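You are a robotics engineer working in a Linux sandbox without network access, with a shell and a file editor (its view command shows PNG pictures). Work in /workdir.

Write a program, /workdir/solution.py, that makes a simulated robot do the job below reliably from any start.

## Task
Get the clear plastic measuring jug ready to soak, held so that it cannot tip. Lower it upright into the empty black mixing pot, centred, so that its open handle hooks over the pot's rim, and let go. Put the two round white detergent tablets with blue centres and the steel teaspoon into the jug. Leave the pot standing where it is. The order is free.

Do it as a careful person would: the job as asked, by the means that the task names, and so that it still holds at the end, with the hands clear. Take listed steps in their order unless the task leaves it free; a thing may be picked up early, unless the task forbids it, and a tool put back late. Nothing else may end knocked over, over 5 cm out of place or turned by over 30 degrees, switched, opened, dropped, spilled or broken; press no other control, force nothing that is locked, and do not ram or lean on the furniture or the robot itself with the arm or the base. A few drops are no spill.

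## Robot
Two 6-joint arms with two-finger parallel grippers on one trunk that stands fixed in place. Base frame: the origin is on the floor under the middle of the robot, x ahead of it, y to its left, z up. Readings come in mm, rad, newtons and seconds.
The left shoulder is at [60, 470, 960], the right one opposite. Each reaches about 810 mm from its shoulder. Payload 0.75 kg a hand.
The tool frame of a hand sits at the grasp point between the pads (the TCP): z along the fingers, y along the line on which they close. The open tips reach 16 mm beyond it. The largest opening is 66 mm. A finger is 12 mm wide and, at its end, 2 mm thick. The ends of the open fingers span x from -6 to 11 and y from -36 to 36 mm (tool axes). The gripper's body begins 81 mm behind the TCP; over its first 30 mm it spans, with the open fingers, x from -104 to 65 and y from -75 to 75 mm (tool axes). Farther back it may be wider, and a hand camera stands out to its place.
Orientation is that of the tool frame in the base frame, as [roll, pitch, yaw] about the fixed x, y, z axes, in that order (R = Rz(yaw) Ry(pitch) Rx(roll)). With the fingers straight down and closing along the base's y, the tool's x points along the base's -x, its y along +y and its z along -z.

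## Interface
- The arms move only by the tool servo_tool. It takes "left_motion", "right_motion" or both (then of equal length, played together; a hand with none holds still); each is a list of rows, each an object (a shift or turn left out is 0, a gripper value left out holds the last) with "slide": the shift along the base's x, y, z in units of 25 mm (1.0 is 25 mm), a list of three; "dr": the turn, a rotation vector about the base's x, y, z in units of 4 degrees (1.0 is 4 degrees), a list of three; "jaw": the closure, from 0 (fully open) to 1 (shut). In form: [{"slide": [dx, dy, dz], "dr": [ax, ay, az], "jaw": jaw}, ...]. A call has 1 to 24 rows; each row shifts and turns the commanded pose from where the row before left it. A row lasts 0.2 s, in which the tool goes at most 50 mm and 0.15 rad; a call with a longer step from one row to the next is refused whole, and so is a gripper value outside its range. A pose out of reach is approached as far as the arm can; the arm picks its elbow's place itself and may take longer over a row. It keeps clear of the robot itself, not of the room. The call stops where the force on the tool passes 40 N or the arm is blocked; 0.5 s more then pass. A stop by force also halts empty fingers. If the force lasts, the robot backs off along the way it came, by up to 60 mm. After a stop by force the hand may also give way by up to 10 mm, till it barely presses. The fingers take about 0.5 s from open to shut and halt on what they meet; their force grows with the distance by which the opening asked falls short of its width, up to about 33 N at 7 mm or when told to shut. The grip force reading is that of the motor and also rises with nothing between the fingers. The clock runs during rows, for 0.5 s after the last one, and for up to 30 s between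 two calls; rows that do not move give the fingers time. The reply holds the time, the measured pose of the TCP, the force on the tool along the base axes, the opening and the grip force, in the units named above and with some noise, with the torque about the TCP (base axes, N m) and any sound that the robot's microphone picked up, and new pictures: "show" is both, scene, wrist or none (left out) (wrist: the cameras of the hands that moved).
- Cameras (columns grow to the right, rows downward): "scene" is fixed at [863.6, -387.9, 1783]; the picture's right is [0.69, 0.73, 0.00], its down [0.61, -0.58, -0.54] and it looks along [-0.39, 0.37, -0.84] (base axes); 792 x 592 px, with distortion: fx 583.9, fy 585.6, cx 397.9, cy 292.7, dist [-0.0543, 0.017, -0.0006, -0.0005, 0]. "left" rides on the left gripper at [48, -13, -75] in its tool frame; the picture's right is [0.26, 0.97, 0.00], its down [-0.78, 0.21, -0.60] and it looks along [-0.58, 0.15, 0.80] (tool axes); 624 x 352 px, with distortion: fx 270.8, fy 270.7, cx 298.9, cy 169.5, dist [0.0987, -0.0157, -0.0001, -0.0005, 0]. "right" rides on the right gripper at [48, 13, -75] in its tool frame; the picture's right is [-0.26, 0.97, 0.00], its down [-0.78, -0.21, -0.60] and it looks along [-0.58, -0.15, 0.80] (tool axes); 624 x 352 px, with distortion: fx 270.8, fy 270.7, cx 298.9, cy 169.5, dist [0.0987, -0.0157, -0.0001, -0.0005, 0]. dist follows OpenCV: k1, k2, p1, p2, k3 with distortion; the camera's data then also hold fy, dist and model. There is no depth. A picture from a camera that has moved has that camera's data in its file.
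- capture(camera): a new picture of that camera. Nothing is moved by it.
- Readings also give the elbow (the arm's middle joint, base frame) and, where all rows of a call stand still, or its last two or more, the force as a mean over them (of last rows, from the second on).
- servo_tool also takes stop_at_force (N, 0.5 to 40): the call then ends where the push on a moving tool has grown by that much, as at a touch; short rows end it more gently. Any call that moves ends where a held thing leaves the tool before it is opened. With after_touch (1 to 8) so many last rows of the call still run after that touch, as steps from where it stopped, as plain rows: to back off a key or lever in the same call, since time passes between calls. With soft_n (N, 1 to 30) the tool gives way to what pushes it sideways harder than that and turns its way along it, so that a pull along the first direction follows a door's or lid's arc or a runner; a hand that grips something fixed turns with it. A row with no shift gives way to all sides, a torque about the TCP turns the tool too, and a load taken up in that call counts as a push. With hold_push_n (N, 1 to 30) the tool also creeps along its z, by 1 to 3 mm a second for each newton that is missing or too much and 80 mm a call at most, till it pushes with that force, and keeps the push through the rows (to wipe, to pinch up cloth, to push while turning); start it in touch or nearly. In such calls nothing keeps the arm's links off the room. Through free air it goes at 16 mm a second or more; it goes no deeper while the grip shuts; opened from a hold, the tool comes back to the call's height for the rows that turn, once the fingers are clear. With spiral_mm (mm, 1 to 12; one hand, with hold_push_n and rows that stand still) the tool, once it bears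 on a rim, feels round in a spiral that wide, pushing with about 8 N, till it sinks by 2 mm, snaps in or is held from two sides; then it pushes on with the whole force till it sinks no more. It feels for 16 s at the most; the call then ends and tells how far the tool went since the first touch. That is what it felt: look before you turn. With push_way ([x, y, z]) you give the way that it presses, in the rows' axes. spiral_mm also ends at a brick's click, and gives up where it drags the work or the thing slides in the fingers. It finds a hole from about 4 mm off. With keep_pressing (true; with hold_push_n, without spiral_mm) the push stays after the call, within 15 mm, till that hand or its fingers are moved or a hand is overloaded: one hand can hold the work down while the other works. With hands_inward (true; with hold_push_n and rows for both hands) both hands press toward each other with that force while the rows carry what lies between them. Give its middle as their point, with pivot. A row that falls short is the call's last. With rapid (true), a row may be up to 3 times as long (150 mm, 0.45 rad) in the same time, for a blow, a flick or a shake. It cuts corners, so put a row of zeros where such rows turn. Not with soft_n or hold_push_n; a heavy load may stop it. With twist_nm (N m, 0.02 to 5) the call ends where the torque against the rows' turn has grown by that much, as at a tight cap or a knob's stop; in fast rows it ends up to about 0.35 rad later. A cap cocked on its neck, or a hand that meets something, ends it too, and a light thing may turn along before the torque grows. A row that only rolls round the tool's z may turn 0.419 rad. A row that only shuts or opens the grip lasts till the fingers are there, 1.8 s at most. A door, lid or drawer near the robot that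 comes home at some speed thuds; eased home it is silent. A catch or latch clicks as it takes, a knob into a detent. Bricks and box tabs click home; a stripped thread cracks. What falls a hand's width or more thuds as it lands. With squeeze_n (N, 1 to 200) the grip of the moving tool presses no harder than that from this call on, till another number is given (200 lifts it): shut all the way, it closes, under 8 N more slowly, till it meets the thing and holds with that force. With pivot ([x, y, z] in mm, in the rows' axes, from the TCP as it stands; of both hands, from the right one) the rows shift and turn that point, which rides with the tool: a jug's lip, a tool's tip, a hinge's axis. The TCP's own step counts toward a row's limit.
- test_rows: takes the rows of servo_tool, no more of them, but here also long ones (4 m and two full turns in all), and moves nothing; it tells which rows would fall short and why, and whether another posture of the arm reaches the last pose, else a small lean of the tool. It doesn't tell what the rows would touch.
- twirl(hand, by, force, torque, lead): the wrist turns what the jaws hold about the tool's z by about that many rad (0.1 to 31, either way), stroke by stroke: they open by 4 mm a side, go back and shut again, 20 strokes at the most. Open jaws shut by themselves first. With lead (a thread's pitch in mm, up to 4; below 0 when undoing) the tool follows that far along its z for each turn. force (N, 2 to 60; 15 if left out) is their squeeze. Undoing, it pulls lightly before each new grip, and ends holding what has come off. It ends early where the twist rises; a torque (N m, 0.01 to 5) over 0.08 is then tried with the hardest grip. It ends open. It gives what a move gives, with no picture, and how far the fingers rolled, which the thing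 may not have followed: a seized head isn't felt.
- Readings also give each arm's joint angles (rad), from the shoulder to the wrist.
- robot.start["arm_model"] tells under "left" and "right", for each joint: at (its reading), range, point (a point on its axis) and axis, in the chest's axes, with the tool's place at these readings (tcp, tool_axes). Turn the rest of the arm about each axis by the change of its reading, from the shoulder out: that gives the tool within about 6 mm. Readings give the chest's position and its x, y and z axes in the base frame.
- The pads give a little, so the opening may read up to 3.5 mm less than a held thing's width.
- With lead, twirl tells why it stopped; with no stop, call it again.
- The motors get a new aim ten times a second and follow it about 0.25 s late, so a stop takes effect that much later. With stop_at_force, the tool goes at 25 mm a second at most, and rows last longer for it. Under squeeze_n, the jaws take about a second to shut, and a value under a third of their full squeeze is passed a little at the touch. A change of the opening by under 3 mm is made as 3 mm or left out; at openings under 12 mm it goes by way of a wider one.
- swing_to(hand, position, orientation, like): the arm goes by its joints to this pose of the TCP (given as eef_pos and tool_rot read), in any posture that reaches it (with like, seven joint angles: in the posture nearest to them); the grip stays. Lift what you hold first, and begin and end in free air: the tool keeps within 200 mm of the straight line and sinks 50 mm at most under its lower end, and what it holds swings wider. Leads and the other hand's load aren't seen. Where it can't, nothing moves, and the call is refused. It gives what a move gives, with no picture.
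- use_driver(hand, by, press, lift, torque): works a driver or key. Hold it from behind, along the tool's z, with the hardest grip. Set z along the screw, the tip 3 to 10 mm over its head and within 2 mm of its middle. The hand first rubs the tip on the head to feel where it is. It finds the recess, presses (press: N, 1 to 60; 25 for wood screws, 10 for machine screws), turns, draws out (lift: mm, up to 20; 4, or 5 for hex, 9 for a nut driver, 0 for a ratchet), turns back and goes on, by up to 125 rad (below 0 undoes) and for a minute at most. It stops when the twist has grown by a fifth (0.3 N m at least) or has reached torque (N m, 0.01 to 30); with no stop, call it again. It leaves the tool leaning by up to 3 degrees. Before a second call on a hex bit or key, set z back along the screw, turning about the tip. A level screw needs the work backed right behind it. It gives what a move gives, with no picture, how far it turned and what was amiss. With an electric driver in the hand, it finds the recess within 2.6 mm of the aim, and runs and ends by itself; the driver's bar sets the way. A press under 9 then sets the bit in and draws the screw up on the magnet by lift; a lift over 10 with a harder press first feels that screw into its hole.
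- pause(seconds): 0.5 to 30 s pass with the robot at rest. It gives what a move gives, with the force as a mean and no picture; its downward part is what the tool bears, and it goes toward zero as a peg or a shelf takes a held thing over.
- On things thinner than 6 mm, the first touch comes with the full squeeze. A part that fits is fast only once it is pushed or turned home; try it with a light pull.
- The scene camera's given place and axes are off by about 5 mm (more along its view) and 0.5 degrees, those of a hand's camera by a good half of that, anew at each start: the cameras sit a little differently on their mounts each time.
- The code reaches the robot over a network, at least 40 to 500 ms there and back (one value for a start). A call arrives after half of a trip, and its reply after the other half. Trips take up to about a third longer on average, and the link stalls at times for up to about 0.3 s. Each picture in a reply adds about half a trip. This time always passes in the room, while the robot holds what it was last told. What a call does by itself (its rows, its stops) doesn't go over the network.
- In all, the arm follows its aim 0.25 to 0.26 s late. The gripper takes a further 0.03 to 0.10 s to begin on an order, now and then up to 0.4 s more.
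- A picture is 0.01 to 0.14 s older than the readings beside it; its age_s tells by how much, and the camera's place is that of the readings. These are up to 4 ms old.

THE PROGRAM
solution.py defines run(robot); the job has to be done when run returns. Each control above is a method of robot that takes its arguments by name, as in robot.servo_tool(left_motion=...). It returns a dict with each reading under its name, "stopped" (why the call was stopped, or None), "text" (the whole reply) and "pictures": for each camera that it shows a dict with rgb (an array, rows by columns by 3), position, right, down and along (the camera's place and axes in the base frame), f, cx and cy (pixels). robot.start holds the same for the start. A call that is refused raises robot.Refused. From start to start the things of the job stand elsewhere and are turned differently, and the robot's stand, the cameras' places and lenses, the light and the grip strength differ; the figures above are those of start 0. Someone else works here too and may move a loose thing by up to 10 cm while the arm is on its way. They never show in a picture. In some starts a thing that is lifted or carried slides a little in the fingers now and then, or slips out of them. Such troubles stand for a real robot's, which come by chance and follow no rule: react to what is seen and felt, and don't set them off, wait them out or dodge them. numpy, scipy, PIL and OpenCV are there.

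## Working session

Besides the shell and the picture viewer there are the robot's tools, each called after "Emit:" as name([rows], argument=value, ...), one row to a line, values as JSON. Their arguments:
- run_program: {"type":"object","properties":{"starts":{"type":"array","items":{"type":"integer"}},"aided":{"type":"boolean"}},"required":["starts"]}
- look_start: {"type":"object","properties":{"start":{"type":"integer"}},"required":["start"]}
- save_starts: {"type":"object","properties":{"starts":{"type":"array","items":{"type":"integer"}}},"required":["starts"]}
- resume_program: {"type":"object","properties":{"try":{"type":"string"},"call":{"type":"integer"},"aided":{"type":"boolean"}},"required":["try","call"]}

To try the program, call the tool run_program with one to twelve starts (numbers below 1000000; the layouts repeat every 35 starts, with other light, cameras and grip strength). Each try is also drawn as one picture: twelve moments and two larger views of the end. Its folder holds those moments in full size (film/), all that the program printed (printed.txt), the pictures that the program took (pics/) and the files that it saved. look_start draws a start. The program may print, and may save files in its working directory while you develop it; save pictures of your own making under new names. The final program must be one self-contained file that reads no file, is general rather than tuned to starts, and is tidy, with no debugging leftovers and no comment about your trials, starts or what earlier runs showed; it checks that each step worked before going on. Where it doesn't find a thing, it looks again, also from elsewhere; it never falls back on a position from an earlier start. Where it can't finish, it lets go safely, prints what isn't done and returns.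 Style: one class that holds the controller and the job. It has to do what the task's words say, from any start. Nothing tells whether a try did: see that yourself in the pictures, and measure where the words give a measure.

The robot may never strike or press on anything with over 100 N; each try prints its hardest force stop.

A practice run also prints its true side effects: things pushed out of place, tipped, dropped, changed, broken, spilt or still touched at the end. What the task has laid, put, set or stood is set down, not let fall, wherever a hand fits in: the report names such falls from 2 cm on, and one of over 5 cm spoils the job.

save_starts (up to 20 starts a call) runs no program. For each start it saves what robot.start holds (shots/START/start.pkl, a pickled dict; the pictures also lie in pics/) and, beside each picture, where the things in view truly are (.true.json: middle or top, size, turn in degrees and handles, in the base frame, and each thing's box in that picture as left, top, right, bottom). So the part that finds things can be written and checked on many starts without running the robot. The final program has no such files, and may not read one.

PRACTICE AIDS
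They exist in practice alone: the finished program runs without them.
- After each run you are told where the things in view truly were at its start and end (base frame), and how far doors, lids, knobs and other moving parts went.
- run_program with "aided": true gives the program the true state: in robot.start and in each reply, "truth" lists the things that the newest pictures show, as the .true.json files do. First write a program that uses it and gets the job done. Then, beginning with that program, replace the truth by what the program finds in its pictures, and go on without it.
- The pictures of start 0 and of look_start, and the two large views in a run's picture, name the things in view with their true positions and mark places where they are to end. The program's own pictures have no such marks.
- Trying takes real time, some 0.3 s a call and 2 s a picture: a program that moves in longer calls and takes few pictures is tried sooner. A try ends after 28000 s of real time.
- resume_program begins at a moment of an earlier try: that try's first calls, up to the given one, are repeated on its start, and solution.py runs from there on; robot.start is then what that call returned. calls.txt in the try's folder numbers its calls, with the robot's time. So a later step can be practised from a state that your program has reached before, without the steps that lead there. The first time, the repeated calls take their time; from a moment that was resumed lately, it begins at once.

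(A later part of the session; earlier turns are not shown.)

```bash
cd /workdir && sed -n 420,800p src/e_job.py
```

```text
        self.follow_up(self.look(arm), thing, 7, 0.025)
        for _ in range(3):
            before = thing.pose @ grasp
            self.approach(arm, before @ shift(-near * Z), 12, 2.5)
            self.follow_up(self.look(arm), thing, 3, 0.012)
            if norm(apply(thing.pose @ grasp, TIP) - apply(before, TIP)) < 5:
                break
        self.set_fingers(arm, OPENING[thing.name])

    def holds(self, arm):
        low, high = HELD_OPENING[arm.held.name]
        return low < self.opening(arm) < high

    def check_grip(self, arm):
        if not self.holds(arm):
            raise RuntimeError(f'the {arm.held.name} is not in the fingers')

    def grip(self, arm, thing, grasp):
        self.set_fingers(arm, 0, 18 if thing.name == 'tablet' else 200)
        arm.held, arm.grip, arm.taken_at = thing, inverse(grasp), self.tool(arm)
        self.check_grip(arm)
        self.visits.pop()

    def let_go(self, arm):
        self.set_fingers(arm, min(self.opening(arm) + (8 if self.opening(arm) > 20 else 15), 66))
        arm.held = None

    def put_back(self, arm):
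        """Sets what the hand holds down where it was taken."""
        above = shift(14 * Z) @ arm.taken_at
        if norm(place(self.tool(arm) - arm.taken_at)[:2]) > 30:
            if arm.held.name == 'jug':
                start, spin = self.tool(arm) @ arm.grip, difference(above, self.tool(arm))[5]
                self.go_through(arm, self.carry_path(arm, start, arm.grip, above @ arm.grip, spin), 16)
            else:
                self.rise(arm, 20 + 2 * shortfall(self.clearance(arm, self.tool(arm), self.body(arm)), 10))
                self.travel(arm, pulled_in(arm.shoulder, shift(20 * Z) @ above, above))
        self.glide(arm, above, 8, 4)
        self.feel_down(arm, arm.taken_at, 10, -2, 4)
        self.let_go(arm)

    def make_safe(self):
        """Empties the hands and draws them back."""
        for arm in sorted(self.arms, key=lambda arm: arm.held is not None):
            for _ in range(3):
                if arm.held and self.holds(arm):
                    self.attempt(self.put_back, arm)
            if arm.held or self.opening(arm) < 10:
                self.attempt(self.let_go, arm)
            if self.away(arm):
                self.attempt(self.rise, arm, 70)
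                self.attempt(self.park, arm)

    def attempt(self, step, *arguments):
        """Runs a step. Gives its result, or None if it failed."""
        try:
            return step(*arguments)
        except (RuntimeError, self.robot.Refused) as trouble:
            print('Trouble:', trouble)
            return None

    # ------------------------------------------------------------ the jug

    def carry_path(self, arm, start, grip, end, spin):
        """Tool poses that take the upright jug over the pot's height from one pose to another."""
        a, b = place(start), place(end)
        level = max(a[2], b[2], min(a[2], b[2]) + 30)
        corners = [a, [*a[:2], level], [*b[:2], level], b]
        if a[2] > b[2]:
            corners[1][2] = corners[2][2] = max(level, b[2] + OVER_RIM - 10)
        points = np.concatenate([np.linspace(p, q, 10) for p, q in zip(corners, corners[1:])])
        spins = np.r_[np.zeros(10), np.linspace(0, spin, 10), np.full(10, spin)]
        poses = shift(points) @ turn(Z, spins) @ shift(-a) @ start
        return pulled_in(arm.shoulder, poses @ inverse(grip), *poses[[0, -1]] @ inverse(grip))

    def plan_carry(self, arms, jug, pot):
        """The arm, the grasp and the turn with which the jug goes into the pot most easily."""
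        spins = np.arange(-150, 151, 10) * DEG * (self.seat is None)
        handle = apply(shift(place(pot.pose - jug.pose)) @ jug.pose @ turn(Z, spins), 95 * X)
        turning = 6 * np.abs(spins)
        for thing in self.things:            # the handle must not bar the way to the small things
            if thing.name in self.left_to_do:
                turning += shortfall(norm(handle - place(thing.pose)), 135)
        options = []
        for arm in arms:
            grasps, costs = self.grasp_costs(arm, jug)
            over = (shift(place(pot.pose) + OVER_RIM * Z) @ turn(Z, spins)[:, None]
                    @ shift(-place(jug.pose)) @ jug.pose @ grasps)
            effort = self.effort(arm, over, jug.pose @ grasps)
            costs = (costs + turning[:, None] + 4 * effort + 1000 * (effort > 4)
                     + strain(arm.shoulder, over, shift(-POT_HEIGHT * Z) @ over)
                     + 300 * shortfall(slack(arm.shoulder, shift(20 * Z) @ over), 0.15)
                     + 120 * shortfall(-grasps[:, 2, 2], 0.8) ** 1.5)
            options += [(costs[i, j], arm, grasps[j], spins[i], over[i, j]) for i, j in
                        zip(*np.unravel_index(np.argsort(costs, None)[:150], costs.shape))]
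        for cost, arm, grasp, spin, over in sorted(options, key=lambda option: option[0]):
            path = self.carry_path(arm, jug.pose, inverse(grasp), over @ inverse(grasp), spin)
            points = np.r_[hand_points(4), apply(inverse(grasp), BODIES['jug'])]
            if cost < 1000 and (self.seat is not None or (
                    slack(arm.shoulder, path).min() > 0
                    and np.abs(np.diff(to_joints(arm.shoulder, path), axis=0)).max() < 1
                    and self.clearance(arm, path[9:], points, [jug]).min() > 8)):
                return arm, grasp, spin, over
        raise RuntimeError('no hand can take the jug to the pot')

    def post_watcher(self, watcher, pot, carrier_poses):
        """Sets the free hand where its camera sees the pot from the side, out of the way."""
        target, carrier = place(pot.pose) + 165 * Z, self.other(watcher)
        poses, sights, costs = self.viewpoints(watcher, target, 310, Z)
        points = apply(poses, self.body(watcher)[::3])
        lines = target - sights[:, None] * np.linspace(60, 310, 6)[:, None]
        for T in carrier_poses:
            costs += shortfall(self.arm_gap(carrier, T, points).min(-1), 70) ** 2 / 20
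            costs += shortfall(self.arm_gap(carrier, T, lines).min(-1), 40) / 2
        to_scene = unit(self.scene_eye - target)
        scene_line = target + to_scene * np.linspace(0, 400, 9)[:, None]
        costs += [shortfall(self.arm_gap(watcher, T, scene_line).min(), 90) / 2 for T in poses]
        costs += (100 * np.abs(sights[:, 2] + 0.6) + 30 * (unit(sights[:, :2]) @ unit(to_scene[:2])) ** 2
                  + 8 * self.effort(watcher, poses, watcher.home)
                  + 40 * np.abs(apply(poses, watcher.camera[:3, 0]) - place(poses))[:, 2])
        self.set_fingers(watcher, 66)
        self.travel(watcher, poses[costs.argmin()])

    def jug_from_pot(self, cameras, expected, off):
        """The jug's pose in the pot's frame. A camera's error drops out, as it sees both."""
        views = []
        for camera in cameras:
            view = self.look(camera.arm)
            pot = self.refind(view, self.thing('pot'), camera.pot, camera.off,
                              0.003 + 0.003 * camera.off * bool(camera.arm))
            if pot is not None:
                camera.pot, camera.off, to_pot = pot, 4, inverse(pot)
                view.eye, view.axes = apply(to_pot, view.eye), to_pot[:3, :3] @ view.axes
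                views.append(view)
        if not views:
            raise RuntimeError('the pot is not where it was')
        near, wide = (track(views, jug_outside(place(expected)[2]), expected,
                            [s, s, s, 0.005 * s, 0.005 * s, 0.06]) for s in (off, 16))
        pose, quality = near if near[1] > wide[1] - 0.02 - 0.06 * (off < 10) else wide
        if quality < FAINT['jug'] - 0.03:
            raise RuntimeError('the jug is not seen over the pot')
        return pose

    def sight_jug(self, arm, cameras, off):
        """Sees the held jug against the pot, and notes both as this arm has to reckon them."""
        self.check_grip(arm)
        pot, held = self.thing('pot'), self.tool(arm) @ arm.grip
        seen = self.jug_from_pot(cameras, inverse(pot.pose) @ held, off)
        self.realign(pot, shift(place(held - seen)))
        arm.grip = inverse(self.tool(arm)) @ pot.pose @ seen
        return seen

    def lower_jug(self, arm, cameras, stages):
        """Centres the jug at each of these heights in turn, then lowers it until the pot bears it."""
        for step in range(14):
            seen = self.sight_jug(arm, cameras, 4 if step else 15)
            centred = turn(Z, heading(seen[:3, 0])) @ shift(OFF_CENTRE * X)
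            if norm(place(centred - seen)[:2]) < 4.5 and lean(seen) < 2.5 * DEG:
                stages = stages[1:]
            height = stages[0] if stages else SEAT[1] + 4
            goal = self.thing('pot').pose @ shift(height * Z) @ centred @ inverse(arm.grip)
            self.glide(arm, goal, 7, 2)
            if not stages:
                return self.feel_down(arm, goal, -3, SEAT[0] - SEAT[1] - 2, 2.5)
        raise RuntimeError('the jug could not be centred')

    def seat_jug(self):
        """Takes the jug by its rim and stands it in the pot, or sets it straight there."""
        jug, pot = self.thing('jug'), self.thing('pot')
        arm, grasp, _, _ = self.plan_carry(self.arms, jug, pot)
        self.size_up(arm, jug, grasp)
        arm, grasp, spin, over = self.plan_carry([arm], jug, pot)
        self.close_in(arm, jug, grasp, 75, 30)
        self.approach(arm, jug.pose @ grasp, 6, 2)
        self.grip(arm, jug, inverse(jug.pose) @ self.tool(arm))
        self.lowerings, self.left_at = self.lowerings + 1, None
        stages = [72, SEAT[1] + 11]
        if self.seat is None:
            self.go_through(arm, self.carry_path(arm, jug.pose, arm.grip, over @ arm.grip, spin), 16)
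            stages = [OVER_RIM, POT_HEIGHT + 9, 108] + stages
        else:
            self.rise(arm, 20)
        jug.pose = self.tool(arm) @ arm.grip
        self.post_watcher(self.other(arm), pot, [over, shift(-POT_HEIGHT * Z) @ over])
        cameras = [SimpleNamespace(arm=viewer, pot=self.pot_afar, off=15)
                   for viewer in (None, self.other(arm))]
        self.lower_jug(arm, cameras, stages)
        seen = self.sight_jug(arm, cameras, 4)
        if lean(seen) > 2 * DEG:             # the fingers weigh on the rim and rock the jug
            self.glide(arm, shift(55 * lean(seen) * Z) @ self.tool(arm), 5, 1.5)
        jug.pose = pot.pose @ seen
        self.let_go(arm)
        self.rise(arm, 50)
        self.left_at = self.jug_from_pot(cameras, seen, 4)

    def seated(self):
        """Whether the jug is home in the pot. It is set straight once or twice if it leans."""
        return (self.seat is not None and place(self.seat)[2] < SEAT[1] + 7
                and lean(self.seat) < (4.5 + 1.5 * self.lowerings) * DEG)

    # ------------------------------------------------------------ the tablets and the spoon

    def plan_release(self, arm, name, grip, start):
        """Cost, entry pose and release pose that take a held thing as deep as the hand fits."""
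        held, mouth = apply(grip, BODIES[name]), apply(self.thing('jug').pose, JUG_HEIGHT * Z)
        azimuth, tilt, roll = grid(range(-45, 46, 15), range(0, 86, 6), range(-160, 181, 20)).T * DEG
        R = attitude(heading(mouth - arm.shoulder) + azimuth, tilt, roll)
        R = shift(-apply(R, held.mean(0))) @ R
        R = R[(norm(apply(R, held)[..., :2]).max(-1) < 50)
              & (slack(arm.shoulder, shift(mouth - 15 * Z) @ R) > 0)]
        if not len(R):
            return np.inf, None, None
        poses = (shift(grid(*[range(-16, 17, 8)] * 2, [0]))[:, None] @ R).reshape(-1, 4, 4)
        hand = hand_points(48 if name == 'tablet' else 20)
        points = apply(poses, np.r_[held, hand]).astype(np.float32)
        height = (mouth_floor(points) - points[..., 2]).max(-1)
        lowest = points[:, :len(held), 2].min(-1) + height
        over_mouth = norm(points[:, :len(held), :2]).max(-1) < 42
        release = shift(mouth + (height[:, None] - JUG_HEIGHT) * Z) @ poses
        entry = shift(shortfall(lowest, JUG_HEIGHT + 28)[:, None] * Z) @ release
        costs = (lowest + strain(arm.shoulder, release, entry)
                 + 1000 * ~(over_mouth | (lowest < JUG_HEIGHT - 45))
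                 + 6 * self.effort(arm, release, start))
        return min(zip(costs, entry, release), key=lambda option: option[0])

    def plan_loading(self, arms, thing):
        """The arm and the grasp with which a thing goes into the jug most easily."""
        options = []
        for arm in arms:
            grasps, costs = self.grasp_costs(arm, thing)
            if thing.name == 'spoon':
                costs += 120 * grasps[:, 2, 1] ** 2 - 50 * np.abs(grasps[:, 0, 2])
                kinds = 2 * (grasps[:, 0, 2] > 0) + (grasps[:, 0, 0] > 0)
            else:
                costs += 40 * (1 + grasps[:, 2, 2])
                kinds = to_joints(arm.shoulder, thing.pose @ grasps)[:, 5] // 2
            for kind in set(kinds):
                best = np.where(kinds == kind, costs, np.inf).argmin()
                release = self.plan_release(arm, thing.name, inverse(grasps[best]),
                                            thing.pose @ grasps[best])
                options.append((costs[best] + release[0], arm, grasps[best]))
        cost, arm, grasp = min(options, key=lambda option: option[0], default=(np.inf, None, None))
        if cost > 1000:
            raise RuntimeError(f'no hand can take the {thing.name} to the jug')
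        return arm, grasp

    def pick_up(self, arm, thing, grasp):
        self.size_up(arm, thing, grasp)
        arm, grasp = self.plan_loading([arm], thing)
        self.close_in(arm, thing, grasp, 60, 26)
        goal = thing.pose @ grasp
        if thing.name == 'spoon':
            self.glide(arm, goal @ shift(-10 * Z), 5, 2)
            self.feel_down(arm, goal, 5, -10, 6)
            if abs(grasp[2, 1]) > 0.1:       # the lower finger leaves the bench as the fingers close
                self.set_fingers(arm, 13)
                self.feel_down(arm, goal, 5, -10, 6)
        else:
            self.approach(arm, goal, 6, 2.5)
        self.grip(arm, thing, grasp)
        lifted = shift(8 * Z) @ self.tool(arm)
        self.go_through(arm, [lifted, lifted @ shift(-45 * Z)], 14)
        self.check_grip(arm)

    def refind_stack(self, view, off, askew):
        """The pose in a view of the pot that holds the jug, from their rims, and its quality."""
        rims = np.r_[ring(78.4, POT_HEIGHT, 60), ring(71.2, POT_HEIGHT, 30),
                     loop(apply(self.seat, jug_rim()[:, :3]))]
        return track([view], rims, self.thing('pot').pose, [off, off, off, askew, askew, 0])

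    def look_into_jug(self, arm):
        """Notes where this arm has to take things, and checks that the jug still sits as it did."""
        jug, pot = self.thing('jug'), self.thing('pot')
        view = self.go_and_look(arm, apply(jug.pose, JUG_HEIGHT * Z), 200, self.tool(arm),
                                [jug, pot], steep=300)
        arm.pot, quality = self.refind_stack(view, 12, 0.03)
        if quality < CLEAR['pot']:
            raise RuntimeError('the pot with the jug is not where it was')
        self.realign(pot, arm.pot)

    def look_at_load(self, arm):
        """Sees how the thing lies in the fingers. Gives the view, with the thing masked out."""
        view, thing = self.look(arm), arm.held
        if thing.name == 'spoon' and self.opening(arm) < 3.2:       # it has rolled onto its faces
            roll = turn(X, np.arctan(arm.grip[1, 1] / (1e-9 - arm.grip[1, 2])))
            arm.grip = arm.grip @ shift(10 * Z) @ roll @ shift(-10 * Z)
        T, quality = track([view], thing.outline, self.tool(arm) @ arm.grip, [3, 3, 3, 0.1, 0.1, 0.1])
        if quality > FAINT[thing.name]:
            arm.grip = inverse(self.tool(arm)) @ T
        hide(view, apply(self.tool(arm) @ arm.grip, BODIES[thing.name]))
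        return find_edges(view)

    def put_in_jug(self, arm):
        thing, jug, pot = arm.held, self.thing('jug'), self.thing('pot')
        self.look_at_load(arm)
        self.realign(pot, arm.pot)
        mouth = apply(jug.pose, JUG_HEIGHT * Z)
        cost, entry, release = self.plan_release(arm, thing.name, arm.grip, self.tool(arm))
        if cost > 1000:
            raise RuntimeError(f'the {thing.name} lies badly in the fingers')
        self.travel(arm, entry)
        self.check_grip(arm)
        T, quality = self.refind_stack(self.look_at_load(arm), 5, 0.015)
        if quality < CLEAR['pot']:
            afar = self.refind(self.look(), pot, self.pot_afar, 4, 0.003)
            if afar is None or norm(place(afar - self.pot_afar)) > 7:
                raise RuntimeError('the pot is not where it was')
        if quality > 0.3:
            self.realign(pot, T)
        error = shift(apply(jug.pose, JUG_HEIGHT * Z) - mouth)
        self.glide(arm, error @ entry, 8, 3)
        self.glide(arm, error @ release, 8, 3)
        self.check_grip(arm)
        self.let_go(arm)
        self.things = [other for other in self.things if other is not thing]
        self.left_to_do[thing.name] -= 1
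        self.rise(arm, shortfall(apply(release, TIP)[2], mouth[2] + 30))

    def load_jug(self):
        """Puts what is known to lie on the bench into the jug. False if nothing could be tried."""
        def order(thing):
            return self.failures(thing, self.arms), thing.name == 'spoon', place(thing.pose)[0]

        tried_any = False
        loose = [thing for thing in self.things if thing.name in self.left_to_do and order(thing)[0] < 5]
        for thing in sorted(loose, key=order):
            arm, grasp = self.attempt(self.plan_loading, self.arms, thing) or (None, None)
            if arm:
                tried_any = True
                self.park(self.other(arm))
                if arm.pot is None:
                    self.look_into_jug(arm)
                self.pick_up(arm, thing, grasp)
                self.put_in_jug(arm)
                self.look_into_jug(arm)
        return tried_any

    # ------------------------------------------------------------ the whole job

    def next_steps(self):
        """Looks over the bench and does what can be done. Tells whether to go on or to end."""
        self.survey({})
        if not (self.thing('pot') and self.thing('jug')):
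            raise RuntimeError('the pot or the jug is not seen')
        if not self.seated():
            self.seat_jug()
            return 'go on'
        for name in self.left_to_do:
            self.left_to_do[name] = max(self.left_to_do[name], self.count(name))
        if self.load_jug():
            return 'go on'
        if any(self.count(name) < left for name, left in self.left_to_do.items()):
            self.survey(self.left_to_do)
            if self.seated() and self.load_jug():
                return 'go on'
        return 'end'

    def run(self):
        for _ in range(ROUNDS):
            outcome = self.attempt(self.next_steps)
            if outcome is None:
                self.make_safe()
            elif outcome == 'end':
                break
        for arm in self.arms:
            self.attempt(self.park, arm)
        undone = [] if self.seated() else ['the jug is not seen standing upright in the pot']
        for name, left in self.left_to_do.items():
            if self.count(name):
                undone.append(f'{self.count(name)} {name}(s) still on the bench')
            if left > self.count(name):
                undone.append(f'{left - self.count(name)} {name}(s) not found, '
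                              'and not seen to go into the jug')
        print('Not done: ' + '; '.join(undone) if undone else
              'Done: the jug stands in the pot, with both tablets and the teaspoon in it.')


def run(robot):
    SoakJob(robot).run()
```

```bash
cd /workdir && cat dev/debug.py && cat dev/fake.py && cat dev/ed.py && cat dev/sum.py && cat dev/drop.py && cat dev/lg.sh
```

```text
# ======== DEV ONLY
import time as _time, os as _os, pickle as _pickle, traceback as _tb
np.set_printoptions(precision=1, suppress=True, linewidth=200)
_S = SimpleNamespace(n=0, job=None, depth=0, calls=0, pics=0, last=None)
_LOG = open('log.txt', 'w')
def _p(T):
    r = Rotation.from_matrix(T[:3, :3]).as_euler('xyz', degrees=True)
    return f'[{T[0,3]:.1f} {T[1,3]:.1f} {T[2,3]:.1f} | {r[0]:.1f} {r[1]:.1f} {r[2]:.1f}]'
def _log(*a):
    t = _S.job.reading['t'] if _S.job and 't' in _S.job.reading else 0
    print(f'{t:6.1f} c{_S.calls:<3d}' + '  ' * _S.depth, *a, flush=True, file=_LOG)
_make_view = make_view
def make_view(picture):
    v = _make_view(picture); v.rgb = np.asarray(picture['rgb']); v.no = _S.calls; v.drawn = None
    return v
def _draw(v, outline, T, col):
    k = 2
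    if v.drawn is None:
        im = (255 * (v.rgb[..., ::-1] / 255.) ** 0.7).astype(np.uint8); im[v.free == 0] //= 2
        v.drawn = cv2.resize(im, None, fx=k, fy=k, interpolation=cv2.INTER_CUBIC)
    P, _, _, w = trace(v, outline, T)
    for a, b in project(v, P[w > 0]):
        if abs(a) < 4000 and abs(b) < 4000:
            cv2.circle(v.drawn, (int((a + .5) * k * 16 - 8), int((b + .5) * k * 16 - 8)), 22, col, -1, cv2.LINE_AA, 4)
    cv2.imwrite(f'd{v.no:03d}.jpg', v.drawn)
_track = track
def track(views, outline, prior, spread, *a, **k):
    T, q = _track(views, outline, prior, spread, *a, **k)
    name = next((n for n, o in OUTLINES.items() if o is outline), f'o{len(outline)}')
    d = difference(T, prior)
    _log(f'track {name} d{views[0].no:03d} q={q:.2f} {_p(T)} moved {d[:3]} {d[3:]/DEG}')
    for v in views:
        _draw(v, outline, prior, (0, 0, 255)); _draw(v, outline, T, (0, 255, 0))
    _S.n += 1
    _pickle.dump(([{k: getattr(v, k) for k in ('eye', 'axes', 'free', 'rgb', 'focal', 'centre', 'radial')} for v in views], name, outline, prior, spread, T, q), open(f't{views[0].no:03d}_{_S.n}_{name}.pkl', 'wb')) if _KEEP else None
    return T, q
_KEEP = True
class _Spy:
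    def __init__(s, robot): s.r = robot; s.start = robot.start; s.Refused = robot.Refused
    def __getattr__(s, n):
        f = getattr(s.r, n)
        def g(*a, **k):
            _S.calls += 1
            r = f(*a, **k)
            if r.get('stopped'): _log('STOPPED', r['stopped'])
            odd = [l for l in r.get('text', '').split('\n') if l.strip() and not l.startswith(('t:', 'left_', 'right_', 'chest', 'truth', 'left joints allow', 'right joints allow', 'stops so far', 'stopped in'))]
            if odd and n != 'capture': _log('TEXT', str(odd)[:300])
            if 'truth' in r: _S.last = r['truth']
            return r
        return g
def _truth():
    if _S.last is None: return
    ts = _S.last['things'] if isinstance(_S.last, dict) else _S.last
    _log('   TRUTH', '; '.join(f"{t['name'].split()[-1]} {np.array(t['centre'])} yaw {t.get('yaw')} {({k: v for k, v in t.items() if 'tilt' in k or 'tip' in k})}" for t in ts if 'centre' in t and any(n in t['name'] for n in OUTLINES)))
    _S.last = None
def _wrap(name, after=None):
    f = getattr(SoakJob, name)
    def g(self, *a, **k):
        _S.job = self
        _log('>', name, *[getattr(x, 'side', None) or getattr(x, 'name', None) or (_p(x) if getattr(x, 'shape', 0) == (4, 4) else x if isinstance(x, (int, float, str, dict)) else '') for x in a])
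        _S.depth += 1; t0 = _time.process_time()
        try:
            r = f(self, *a, **k)
            if after: after(self, r, *a)
            return r
        finally:
            _S.depth -= 1
    setattr(SoakJob, name, g)
def _arrived(self, r, arm, goal, *a):
    d = difference(self.tool(arm), goal)
    _log(f'at {d[:3]} {d[3:]/DEG} lag {np.r_[arm.trail[:3],arm.trail[3:]/DEG]} F {np.array(self.reading[arm.side+"_force"])} w {self.opening(arm)}')
_AFTER = dict(glide=_arrived, travel=_arrived, feel_down=_arrived,
    set_fingers=lambda s, r, arm, *a: _log('width', s.opening(arm), 'grip', s.reading[arm.side + '_grasp_force']),
    survey=lambda s, r, *a: [_log(t.name, _p(t.pose)) for t in s.things] + [_log('seat', s.seat is not None and _p(s.seat))],
    look=lambda s, r, *a: _truth(),
    jug_from_pot=lambda s, r, *a: _log('=> jug in pot', _p(r)))
for _n in ('glide travel feel_down set_fingers survey look go_and_look size_up close_in grip let_go rise put_back make_safe plan_carry '
           'post_watcher jug_from_pot lower_jug seat_jug plan_loading pick_up put_in_jug look_into_jug look_at_load').split():
    if hasattr(SoakJob, _n): _wrap(_n, _AFTER.get(_n))
_print = print
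def print(*a, **k):
    _print(*a, **k)
    if 'file' not in k: _log('PRINT', *a)
def run(robot):
    SoakJob(_Spy(robot)).run()
    _log('end; cpu', _time.process_time())
"""kinematic fake robot with truth vision: checks planners + true clearances. usage: fake.py a b [seed]"""
import sys,time,pickle,json,glob
exec(''.join(open(f).read() for f in sorted(glob.glob('/workdir/src/[a-e]_*.py'))))
np.set_printoptions(precision=1,suppress=True,linewidth=200)
SAG=np.zeros(6); FRICTION=np.zeros(6)
def truth(t):
    a=t['yaw']*DEG; c=np.array(t['centre'][:2]+[860.])
    if 'jug' in t['name']: c-=14*np.array([np.cos(a),np.sin(a),0])
    return shift(c)@turn(Z,a*('jug' in t['name'] or 'spoon' in t['name']))
def tilt(T): return np.degrees(np.arccos(min(1,-T[2,2])))
def box_gap(P,B,half):
    d=np.abs(apply(inverse(B),P))-half; return (norm(np.maximum(d,0))+np.minimum(d.max(-1),0)).min()
class Fake(SoakJob):
    def __init__(s,i,seed=None):
        st=pickle.load(open(f'/workdir/shots/{i}/start.pkl','rb')); tt=json.load(open(f'/workdir/shots/{i}/pics/000_scene.true.json'))['things']
        super().__init__(SimpleNamespace(start=st,Refused=KeyError)); s.reading=dict(st,text=''); s.out=''; s.worst={}; s.phase=''
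        s.world=[found(n,OUTLINES[n],truth(t),1) for n in('pot','jug','tablet','spoon') for t in tt if n in t['name'] and 'size' in t]
        c=next(t for t in tt if 'tablet' in t['name'] and t.get('yaw')==45); s.box=(shift([c['centre'][0]+297,c['centre'][1]+240,935.])@turn(Z,45*DEG),np.array([182,138,75]))
        if seed is not None:
            r=np.random.default_rng(seed*100+i)
            for _ in range(200):
                th=s.world[r.integers(len(s.world))]; a=r.uniform(0,6.28); T=shift(r.uniform(40,100)*np.array([np.cos(a),np.sin(a),0]))@th.pose
                P=np.concatenate([apply(T,circle(8)*rad+x*X+5*Z) for x,rad,h in DRUMS[th.name]]); s.things=s.world
                q=apply(inverse(s.box[0]),P) if s.box else None
                if s.gap(s.arms[0],P,[th])>12 and (not s.box or (box_gap(P,*s.box)>15 and s.on_bench(P))): th.pose=T; s.out+=f'[{th.name}>{place(T)[:2].round()}] '; break
    def on_bench(s,P):
        q=apply(inverse(s.box[0]),P); return (q[:,0]>-568).all() and (q[:,1]<435).all()
    def send(s,arm,rows,**o):
        T=s.tool(arm)
        for r in rows:
            if 'jaw' in r:
                w=66*(1-r['jaw']); s.reading[arm.side+'_width']=w if w>0 else {'jug':3.8,'tablet':38.,'spoon':5.}[s.target.name]
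            if 'slide' in r:
                T=nudged(T,np.r_[np.array(r['slide'])*25,np.array(r['dr'])*4*DEG])
                hp=hand_points(s.opening(arm)); skip=[t for t in s.things if t is getattr(s,'target',None) or (s.phase=='in' and t.name in('jug','pot'))]
                g={'things':s.clearance(arm,T,hp,skip,bench=0),'slack':100*slack(arm.shoulder,T),'bend':100*to_joints(arm.shoulder,T)[2],'body-bench':apply(T,hp[hp[:,2]<-50])[:,2].min()-860}
                if s.box: g['carcass']=box_gap(apply(T,s.body(arm)),*s.box)
                for k,v in g.items():
                    if sys._getframe(3).f_code.co_name!='park' and v<s.worst.get(k,(1e9,))[0]: s.worst[k]=(v,sys._getframe(2).f_code.co_name+'/'+sys._getframe(3).f_code.co_name+'/'+getattr(getattr(s,'target',None),'name',''))
        s.reading[arm.side+'_eef_pos']=place(T); s.reading[arm.side+'_tool_rot']=Rotation.from_matrix(T[:3,:3]).as_euler('xyz')
    def look(s,v=None): return None
    def survey(s,needed):
        for a in s.arms: s.park(a); a.pot=None
        s.things=[t for t in s.world if not getattr(t,'gone',0)]; jug,pot=s.thing('jug'),s.thing('pot'); s.target=None; s.pot_afar=pot.pose
        if norm(place(jug.pose-pot.pose))<50: s.seat=inverse(pot.pose)@jug.pose
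    def refind(s,view,thing,prior,off,askew): return thing.pose
    def refind_stack(s,view,off,askew): return s.thing('pot').pose,1
    def look_at_load(s,arm): return None
    def jug_from_pot(s,c,e,off): return e
    def feel_down(s,arm,goal,h,l,f): s.glide(arm,shift((-10 if h<0 else 0)*Z)@goal,5,2)
    def size_up(s,arm,thing,g): s.target=thing; super().size_up(arm,thing,g)
    def grip(s,arm,thing,g):
        super().grip(arm,thing,g); s.out+=f"| {thing.name[:3]} {arm.side[0]} t{tilt(g):.0f}"+(f" c{np.degrees(np.arcsin(abs(g[2,1]))):.0f}" if thing.name=='spoon' else '')+' '
    def put_in_jug(s,arm): s.phase='in'; super().put_in_jug(arm); s.phase=''
    def let_go(s,arm):
        if arm.held and arm.held.name!='jug' and s.phase: arm.held.gone=1; s.out+=f"low{apply(s.tool(arm)@arm.grip,BODIES[arm.held.name])[:,2].min()-place(s.thing('jug').pose)[2]:.0f} "
        super().let_go(arm)
if __name__=='__main__':
  import builtins
  for i in range(int(sys.argv[1]),int(sys.argv[2])):
    t0=time.time(); j=Fake(i,int(sys.argv[3]) if len(sys.argv)>3 else None); msgs=[]
    print=lambda *a: msgs.append(' '.join(map(str,a)))
    j.run(); lim={'bend':62,'things':12,'slack':-1,'body-bench':12,'carcass':30}
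    builtins.print(f'{i:2d}',j.out,*[f'!{k} {v:.0f} {w}' for k,(v,w) in j.worst.items() if v<lim[k]],*{m for m in msgs if 'Done' not in m},'' if j.box else 'nobox',flush=True)
def sub(p,old,new,n=1):
    s=open(p).read(); assert s.count(old)>=1,(p,old); assert n==0 or s.count(old)==n,(s.count(old),old); open(p,'w').write(s.replace(old,new))
def between(p,a,b,new):
    s=open(p).read(); i=s.index(a); j=s.index(b,i+1); open(p,'w').write(s[:i]+new+s[j:])
G,H,V,A,J=['/workdir/src/'+n for n in('a_geometry.py','b_shapes.py','c_vision.py','d_arm.py','e_job.py')]
"""per-run digest: pot/jug truth changes, sights at the seat, troubles"""
import sys,re,glob,numpy as np
def nums(s): return [float(x) for x in re.findall(r'-?\d+\.?\d*',s)]
for run in sorted(glob.glob(f'/workdir/runs/{sys.argv[1]}*')):
    out=[]; last=None; ctx=''; felt=0; p0=None; J=None
    for l in open(run+'/log.txt'):
        c=l.split()[1]
        m=re.search(r'TRUTH.*?jug \[(.*?)\] yaw (\S+) \{.tilt.: (\d+)\}',l)
        if m: J=(nums(m.group(1)),m.group(3))
        m=re.search(r'TRUTH.*?pot \[(.*?)\]',l)
        if m:
            p=np.array(nums(m.group(1)))
            if p0 is None: p0=last=p
            if np.linalg.norm(p-last)>2.5: out.append(f'{c} POT{(p-p0)[:2].astype(int).tolist()}'); last=p
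        m=re.search(r'> (pick_up \w+ \w+|seat_jug|put_in_jug)',l)
        if m: ctx=m.group(1).split()[-1]
        if '> feel_down' in l and ctx=='seat_jug': felt=2
        m=re.search(r'=> jug in pot (\[.*\])',l)
        if m and felt:
            v=nums(m.group(1)); out.append(f'{c} {"held" if felt==2 else "free"} h{v[2]:.0f} t{np.hypot(v[3],v[4]):.1f}'+(f'/{J[0][2]-932.5:.0f},{J[1]}' if J else '')); felt-=1
        m=re.search(r'width (\S+) grip (\S+)',l)
        if m and float(m.group(2))>5 and ctx=='seat_jug': out.append(f'w{m.group(1)}')
        m=re.search(r'PRINT (Trouble|Not done): (.*)',l)
        if m: out.append(f'{c} [{ctx}] '+re.sub(r'stopped in row \d+ |; the comm.*','',m.group(2)))
    print(run.split('_start')[-1],'; '.join(out), f'END t{J[1]}' if J else '')

# ======== DEV ONLY: lets things fall on purpose, to practise the recovery
_rng = np.random.default_rng()
_drops = {'tablet': 3, 'spoon': 2}
_travel0, _send0 = SoakJob.travel, SoakJob.send
def _travel(self, arm, goal):
    _S.armed = bool(arm.held and _drops.get(arm.held.name, 0) > 0 and place(goal)[2] > 1000)
    try: return _travel0(self, arm, goal)
    finally: _S.armed = False
def _send(self, arm, rows, **k):
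    if getattr(_S, 'armed', False) and len(rows) > 4:
        _S.armed = False; _drops[arm.held.name] -= 1
        n = int(_rng.integers(2, max(int(0.8 * len(rows)), 3)))
        rows = [dict(r) for r in rows[:n + 1]]; rows[n]['jaw'] = 1 - (self.opening(arm) + 14) / 66
        rows[n].setdefault('slide', [0, 0, 0])
        _send0(self, arm, rows + [{}, {}], **k)
        _log('DROPPED', arm.held.name, _p(self.tool(arm)))
        arm.drag = np.zeros(6); arm.aim = self.aim_for(arm, self.joints(arm))
        return 'dropped on purpose'
    return _send0(self, arm, rows, **k)
SoakJob.travel, SoakJob.send = _travel, _send
#!/bin/sh
# lg.sh run from to [width] [truth pattern]: compact log; truth lines keep only things matching the pattern
awk -v a=$2 -v b=$3 '{c=substr($2,2)+0} c>=a && c<=b' /workdir/runs/$1/log.txt | grep -v "TEXT ..stop\|> look$\|> look left\|> look right\|> look \|> plan_\|> set_fingers" | python3 -c "
import sys,re
pat=sys.argv[1]; last=None
for l in sys.stdin:
    l=re.sub(r' +',' ',l.rstrip()); l=re.sub(r'lag \[[^]]*\]','',l)
    if 'TRUTH' in l:
        h,t=l.split('TRUTH '); t='; '.join(x for x in t.split('; ') if re.search(pat,x)); t=re.sub(r\"\{'tilt': (\d+)\}\",r't\1',t)
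        if t==last: continue
        last=t; l=h+'TRUTH '+t
    print(l[:int(sys.argv[2])])
" "${5:-jug|pot}" ${4:-170}
```

```bash
cd /workdir && diff /tmp/src_024/c_vision.py src/c_vision.py | head -90
```

```text
198c198
< def looks_like(view, name, T, if_hidden=False):
---
> def looks_like(view, thing, T, if_hidden=False):
205,207c205,210
<     if name == 'tablet':
<         inner, outer = tones(np.r_[12 * c, 15 * c] + 15 * Z), tones(34 * c)
<     elif name == 'spoon':
---
>     if thing.name == 'tablet':
>         rims = thing.outline[:64, :3]
>         top = rims[rims[:, 2] > rims[:, 2].max() - 5]
>         inner = tones(np.concatenate([top + share * (top.mean(0) - top) for share in (0.23, 0.38)]))
>         outer = tones(34 * c)
>     elif thing.name == 'spoon':
215c218
<     if name == 'tablet':
---
>     if thing.name == 'tablet':
220,221c223,224
< def found(name, outline, T, quality):
<     return SimpleNamespace(name=name, outline=outline, pose=T, quality=quality)
---
> def found(name, outline, T, quality, shows_turn=True):
>     return SimpleNamespace(name=name, outline=outline, pose=T, quality=quality, shows_turn=shows_turn)
229,231c232,234
< def search(view, name, last=None):
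<     """The things of this name that stand on the bench. Less proof will do where one was last."""
<     outline = OUTLINES[name]
---
> def search(view, name, fallen=False, last=None):
>     """The things of this name that are on the bench. Less proof will do where one was last."""
>     lies = LIES[name] if fallen else LIES[name][:1]
233c236
<         spots = tall_spots(view, ROUND_JUG if name == 'jug' else outline)
---
>         spots = tall_spots(view, ROUND_JUG if name == 'jug' else lies[0][0])
236,238c239,240
<     yaws = {'jug': np.arange(0, 360, 6), 'spoon': np.arange(-6, 7, 2)}.get(name, np.zeros(1)) * DEG
<     nudges = np.c_[grid(*[np.arange(-8, 9, 2)] * 2), np.zeros((81, 4))]
<     spread = np.array([6, 6, 4, 0.01, 0.01, 0.03 * (name in HANDLED)])
---
>     shifts = np.arange(-16, 17, 2) if fallen else np.arange(-8, 9, 2)
>     nudges = grid(shifts, shifts, *[[0]] * 4)
240,241c242,243
<     for spot, outline in itertools.product(spots, [outline] + [PLAIN_TABLET] * (name == 'tablet')):
<         poses = spot @ turn(Z, yaws)
---
>     for spot, (outline, turns, doubt) in itertools.product(spots, lies):
>         poses = spot @ turn(Z, np.array(turns) * DEG)
244a247
>         spread = np.array([6, 6, 4, 0.01, 0.01, 0.03 * (len(turns) > 1)])
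246,249c249,252
<         quality += 0.08 * (last is not None and norm(place(T - last)) < 35)
<         quality -= 0.1 * (outline is PLAIN_TABLET)
<         if looks_like(view, name, T):
<             things.append(found(name, outline, levelled(T), quality))
---
>         quality += 0.08 * (last is not None and norm(place(T - last)) < 35) - doubt
>         thing = found(name, outline, levelled(T), quality, len(turns) > 1)
>         if looks_like(view, thing, T):
>             things.append(thing)
```

```bash
cd /workdir && diff /tmp/src_024/b_shapes.py src/b_shapes.py; diff /tmp/src_024/e_job.py src/e_job.py; diff /tmp/src_024/d_arm.py src/d_arm.py; cat dev/tsurvey.py; cat dev/surveys.py; ls -la /tmp/surveys.pkl
```

```text
43a44,48
> def moved(outline, T):
>     turned = (outline[:, :15].reshape(-1, 3) @ T[:3, :3].T).reshape(-1, 15)
>     return np.c_[turned[:, :3] + place(T), turned[:, 3:], outline[:, 15]]
> 
> 
61a67,75
> def standing_tablet():
>     """A tablet on its edge. A rim of it shows if its face or the side there is turned to us."""
>     by_side = np.r_[ring(19.5, -7.2, 32, solid=True), ring(19.5, 7.2, 32, solid=True)]
>     by_face = by_side.copy()
>     by_face[:, 12:15] = np.sign(by_face[:, 2:3]) * Z
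>     return moved(np.r_[by_side, by_face, cone((19.5, -4), (19.5, 4), 3)],
>                  shift(19.5 * Z) @ turn(X, np.pi / 2))
> 
> 
90d103
< HANDLED = ('jug', 'spoon')                   # the things whose turn can be seen
92a106
> WHOLE_JUG = np.r_[JUG_TOP, jug_wall(0)]
95,99c109,118
< OUTLINES = {
<     'jug': np.r_[JUG_TOP, jug_wall(0)],
<     'pot': pot_outline(2),
<     'tablet': np.r_[PLAIN_TABLET, ring(8.2, 16.6, 24)],
<     'spoon': spoon_outline(),
---
> UPTURNED_SPOON = moved(spoon_outline(), shift(13.5 * Z) @ turn(Y, 4 * DEG) @ turn(X, np.pi))
> 
> # How each thing lies, at first and then after a fall: its outline, the turns in degrees at
> # which to try that, and how much more proof is asked for it.
> LIES = {
>     'pot': [(pot_outline(2), [0], 0)],
>     'jug': [(WHOLE_JUG, range(0, 360, 6), 0)],
>     'tablet': [(np.r_[PLAIN_TABLET, ring(8.2, 16.6, 24)], [0], 0), (PLAIN_TABLET, [0], 0.1),
>                (standing_tablet(), range(0, 180, 10), 0.03)],
>     'spoon': [(spoon_outline(), range(-6, 7, 2), 0), (UPTURNED_SPOON, range(-6, 7, 2), 0)],
672c672
<             self.approach(arm, goal @ shift(-10 * Z), 5, 2)
---
>             self.glide(arm, goal @ shift(-10 * Z), 5, 2)
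"""search on saved survey views. usage: tsurvey.py name mode(odd|all) [part of 2]"""
exec(open('/workdir/dev/common.py').read())
D=pickle.load(open('/tmp/surveys.pkl','rb')); name=sys.argv[1]
def view(p):
    j=json.load(open(p[:-3]+'json')); j['rgb']=cv2.imread(p)[...,::-1].copy(); v=make_view(j); v.rgb=j['rgb']; side=p.split('_')[-1][:-4]
    if side!='scene':
        s=1 if side=='right' else -1; M=shift([48,13*s,-75]); M[:3,:3]=np.array([[-.26*s,.97,0],[-.78,-.21*s,-.6],[-.58,-.15*s,.8]]).T
        C=shift(v.eye); C[:3,:3]=v.axes
        for part in finger_parts(66): hide(v,apply(C@inverse(M),part))
    return find_edges(v)
def state(n,c,tl): return 2 if n=='tablet' and c[2]>875 else int(tl>100)
CLEAR[name]=0.4
if __name__=='__main__':
  for k,(p,t) in enumerate(D):
    ts=[(c,state(n,c,tl)) for n,c,y,tl in t if n==name and 860<c[2]<884 and c[0]<830]
    if sys.argv[2]=='odd' and not any(s for c,s in ts): continue
    if len(sys.argv)>3 and k%2!=int(sys.argv[3]): continue
    v=view(p); res=search(v,name,True); out=''; used=set()
    lie=lambda th:next(i for i,l in enumerate(LIES[name]) if l[0] is th.outline)
    for c,s in ts:
        if sys.argv[2]=='odd' and not s: used|={id(th) for th in res if norm(place(th.pose)[:2]-c[:2])<45}; continue
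        u,w=project(v,c); hidden=not(0<u<v.free.shape[1] and 0<w<v.free.shape[0]) or not v.free[int(w),int(u)]
        near=[th for th in res if norm(place(th.pose)[:2]-c[:2])<(30 if 'scene' in p else 45)]; used|=set(map(id,near))
        q=[max([th.quality for th in near if lie(th)==i],default=0) for i in range(len(LIES[name]))]
        out+=f" | s{s} "+' '.join(f'{x:.2f}' for x in q)+(' hidden' if hidden else ' MISS' if max(q)<0.6 else ' WRONG' if np.argmax(q)!=s else '')
    false=[(round(th.quality,2),lie(th),place(th.pose)[:2].astype(int).tolist()) for th in res if id(th) not in used and th.quality>0.54]
    print(p.split('/')[-3][1:3]+'_'+p.split('/')[-3][9:],p.split('/')[-1][:6],out,*(['FALSE',false[:2]] if false else []),flush=True)
"""dataset of survey views with truth -> /tmp/surveys.pkl"""
exec(open('/workdir/dev/common.py').read())
D=[]
for f in sorted(glob.glob('/workdir/runs/0*_start*/log.txt')):
    r=f.split('/')[-2]
    if r[:3]<'019' or r[:3]=='022': continue
    pics=[p for p in sorted(glob.glob(f[:-7]+'pics/*.png'),key=lambda p:int(p.split('/')[-1].split('_')[0])) if '/000_' not in p]
    L=open(f).read().split('\n'); k=-1; depth=None; seen=set()
    for i,l in enumerate(L):
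        m=re.match(r' *\S+ c\d+ *?( *)> (\w+)',l)
        if not m: continue
        d=l.index('>')
        if depth is not None and d<=depth: depth=None
        if m[2]=='survey': depth=d
        if m[2]=='look':
            k+=1
            if depth is None or k>=len(pics): continue
            t=next((x for x in L[i+1:i+3] if 'TRUTH' in x),'')
            things=[(n,np.array(nums(c)),float(y),int(tl)) for n,c,y,tl in re.findall(r"(jug|pot|tablet|spoon) (\[[^]]*\]) yaw (\S+) \{'tilt': (\d+)",t)]
            key=(pics[k].split('_')[-1],str([(n,c.tolist()) for n,c,y,tl in things if n in('tablet','spoon') and 860<c[2]<885]),json.load(open(pics[k][:-3]+'json'))['position'][0]//30)
            if key in seen: continue
            seen.add(key); D.append((pics[k],things))
pickle.dump(D,open('/tmp/surveys.pkl','wb'))
print(len(D),sum('scene' in p for p,t in D))
for name,test in(('standing',lambda n,c,tl:n=='tablet' and 876<c[2]<884),('flipped',lambda n,c,tl:n=='tablet' and tl>170 and 860<c[2]<872),('upturned',lambda n,c,tl:n=='spoon' and tl>100 and 860<c[2]<872)):
    S_=[p for p,t in D if any(test(n,c,tl) for n,c,y,tl in t)]; print(name,len(S_),sum('scene' in p for p in S_))
-rw-r--r-- 1 agent agent 152501 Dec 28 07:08 /tmp/surveys.pkl
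```

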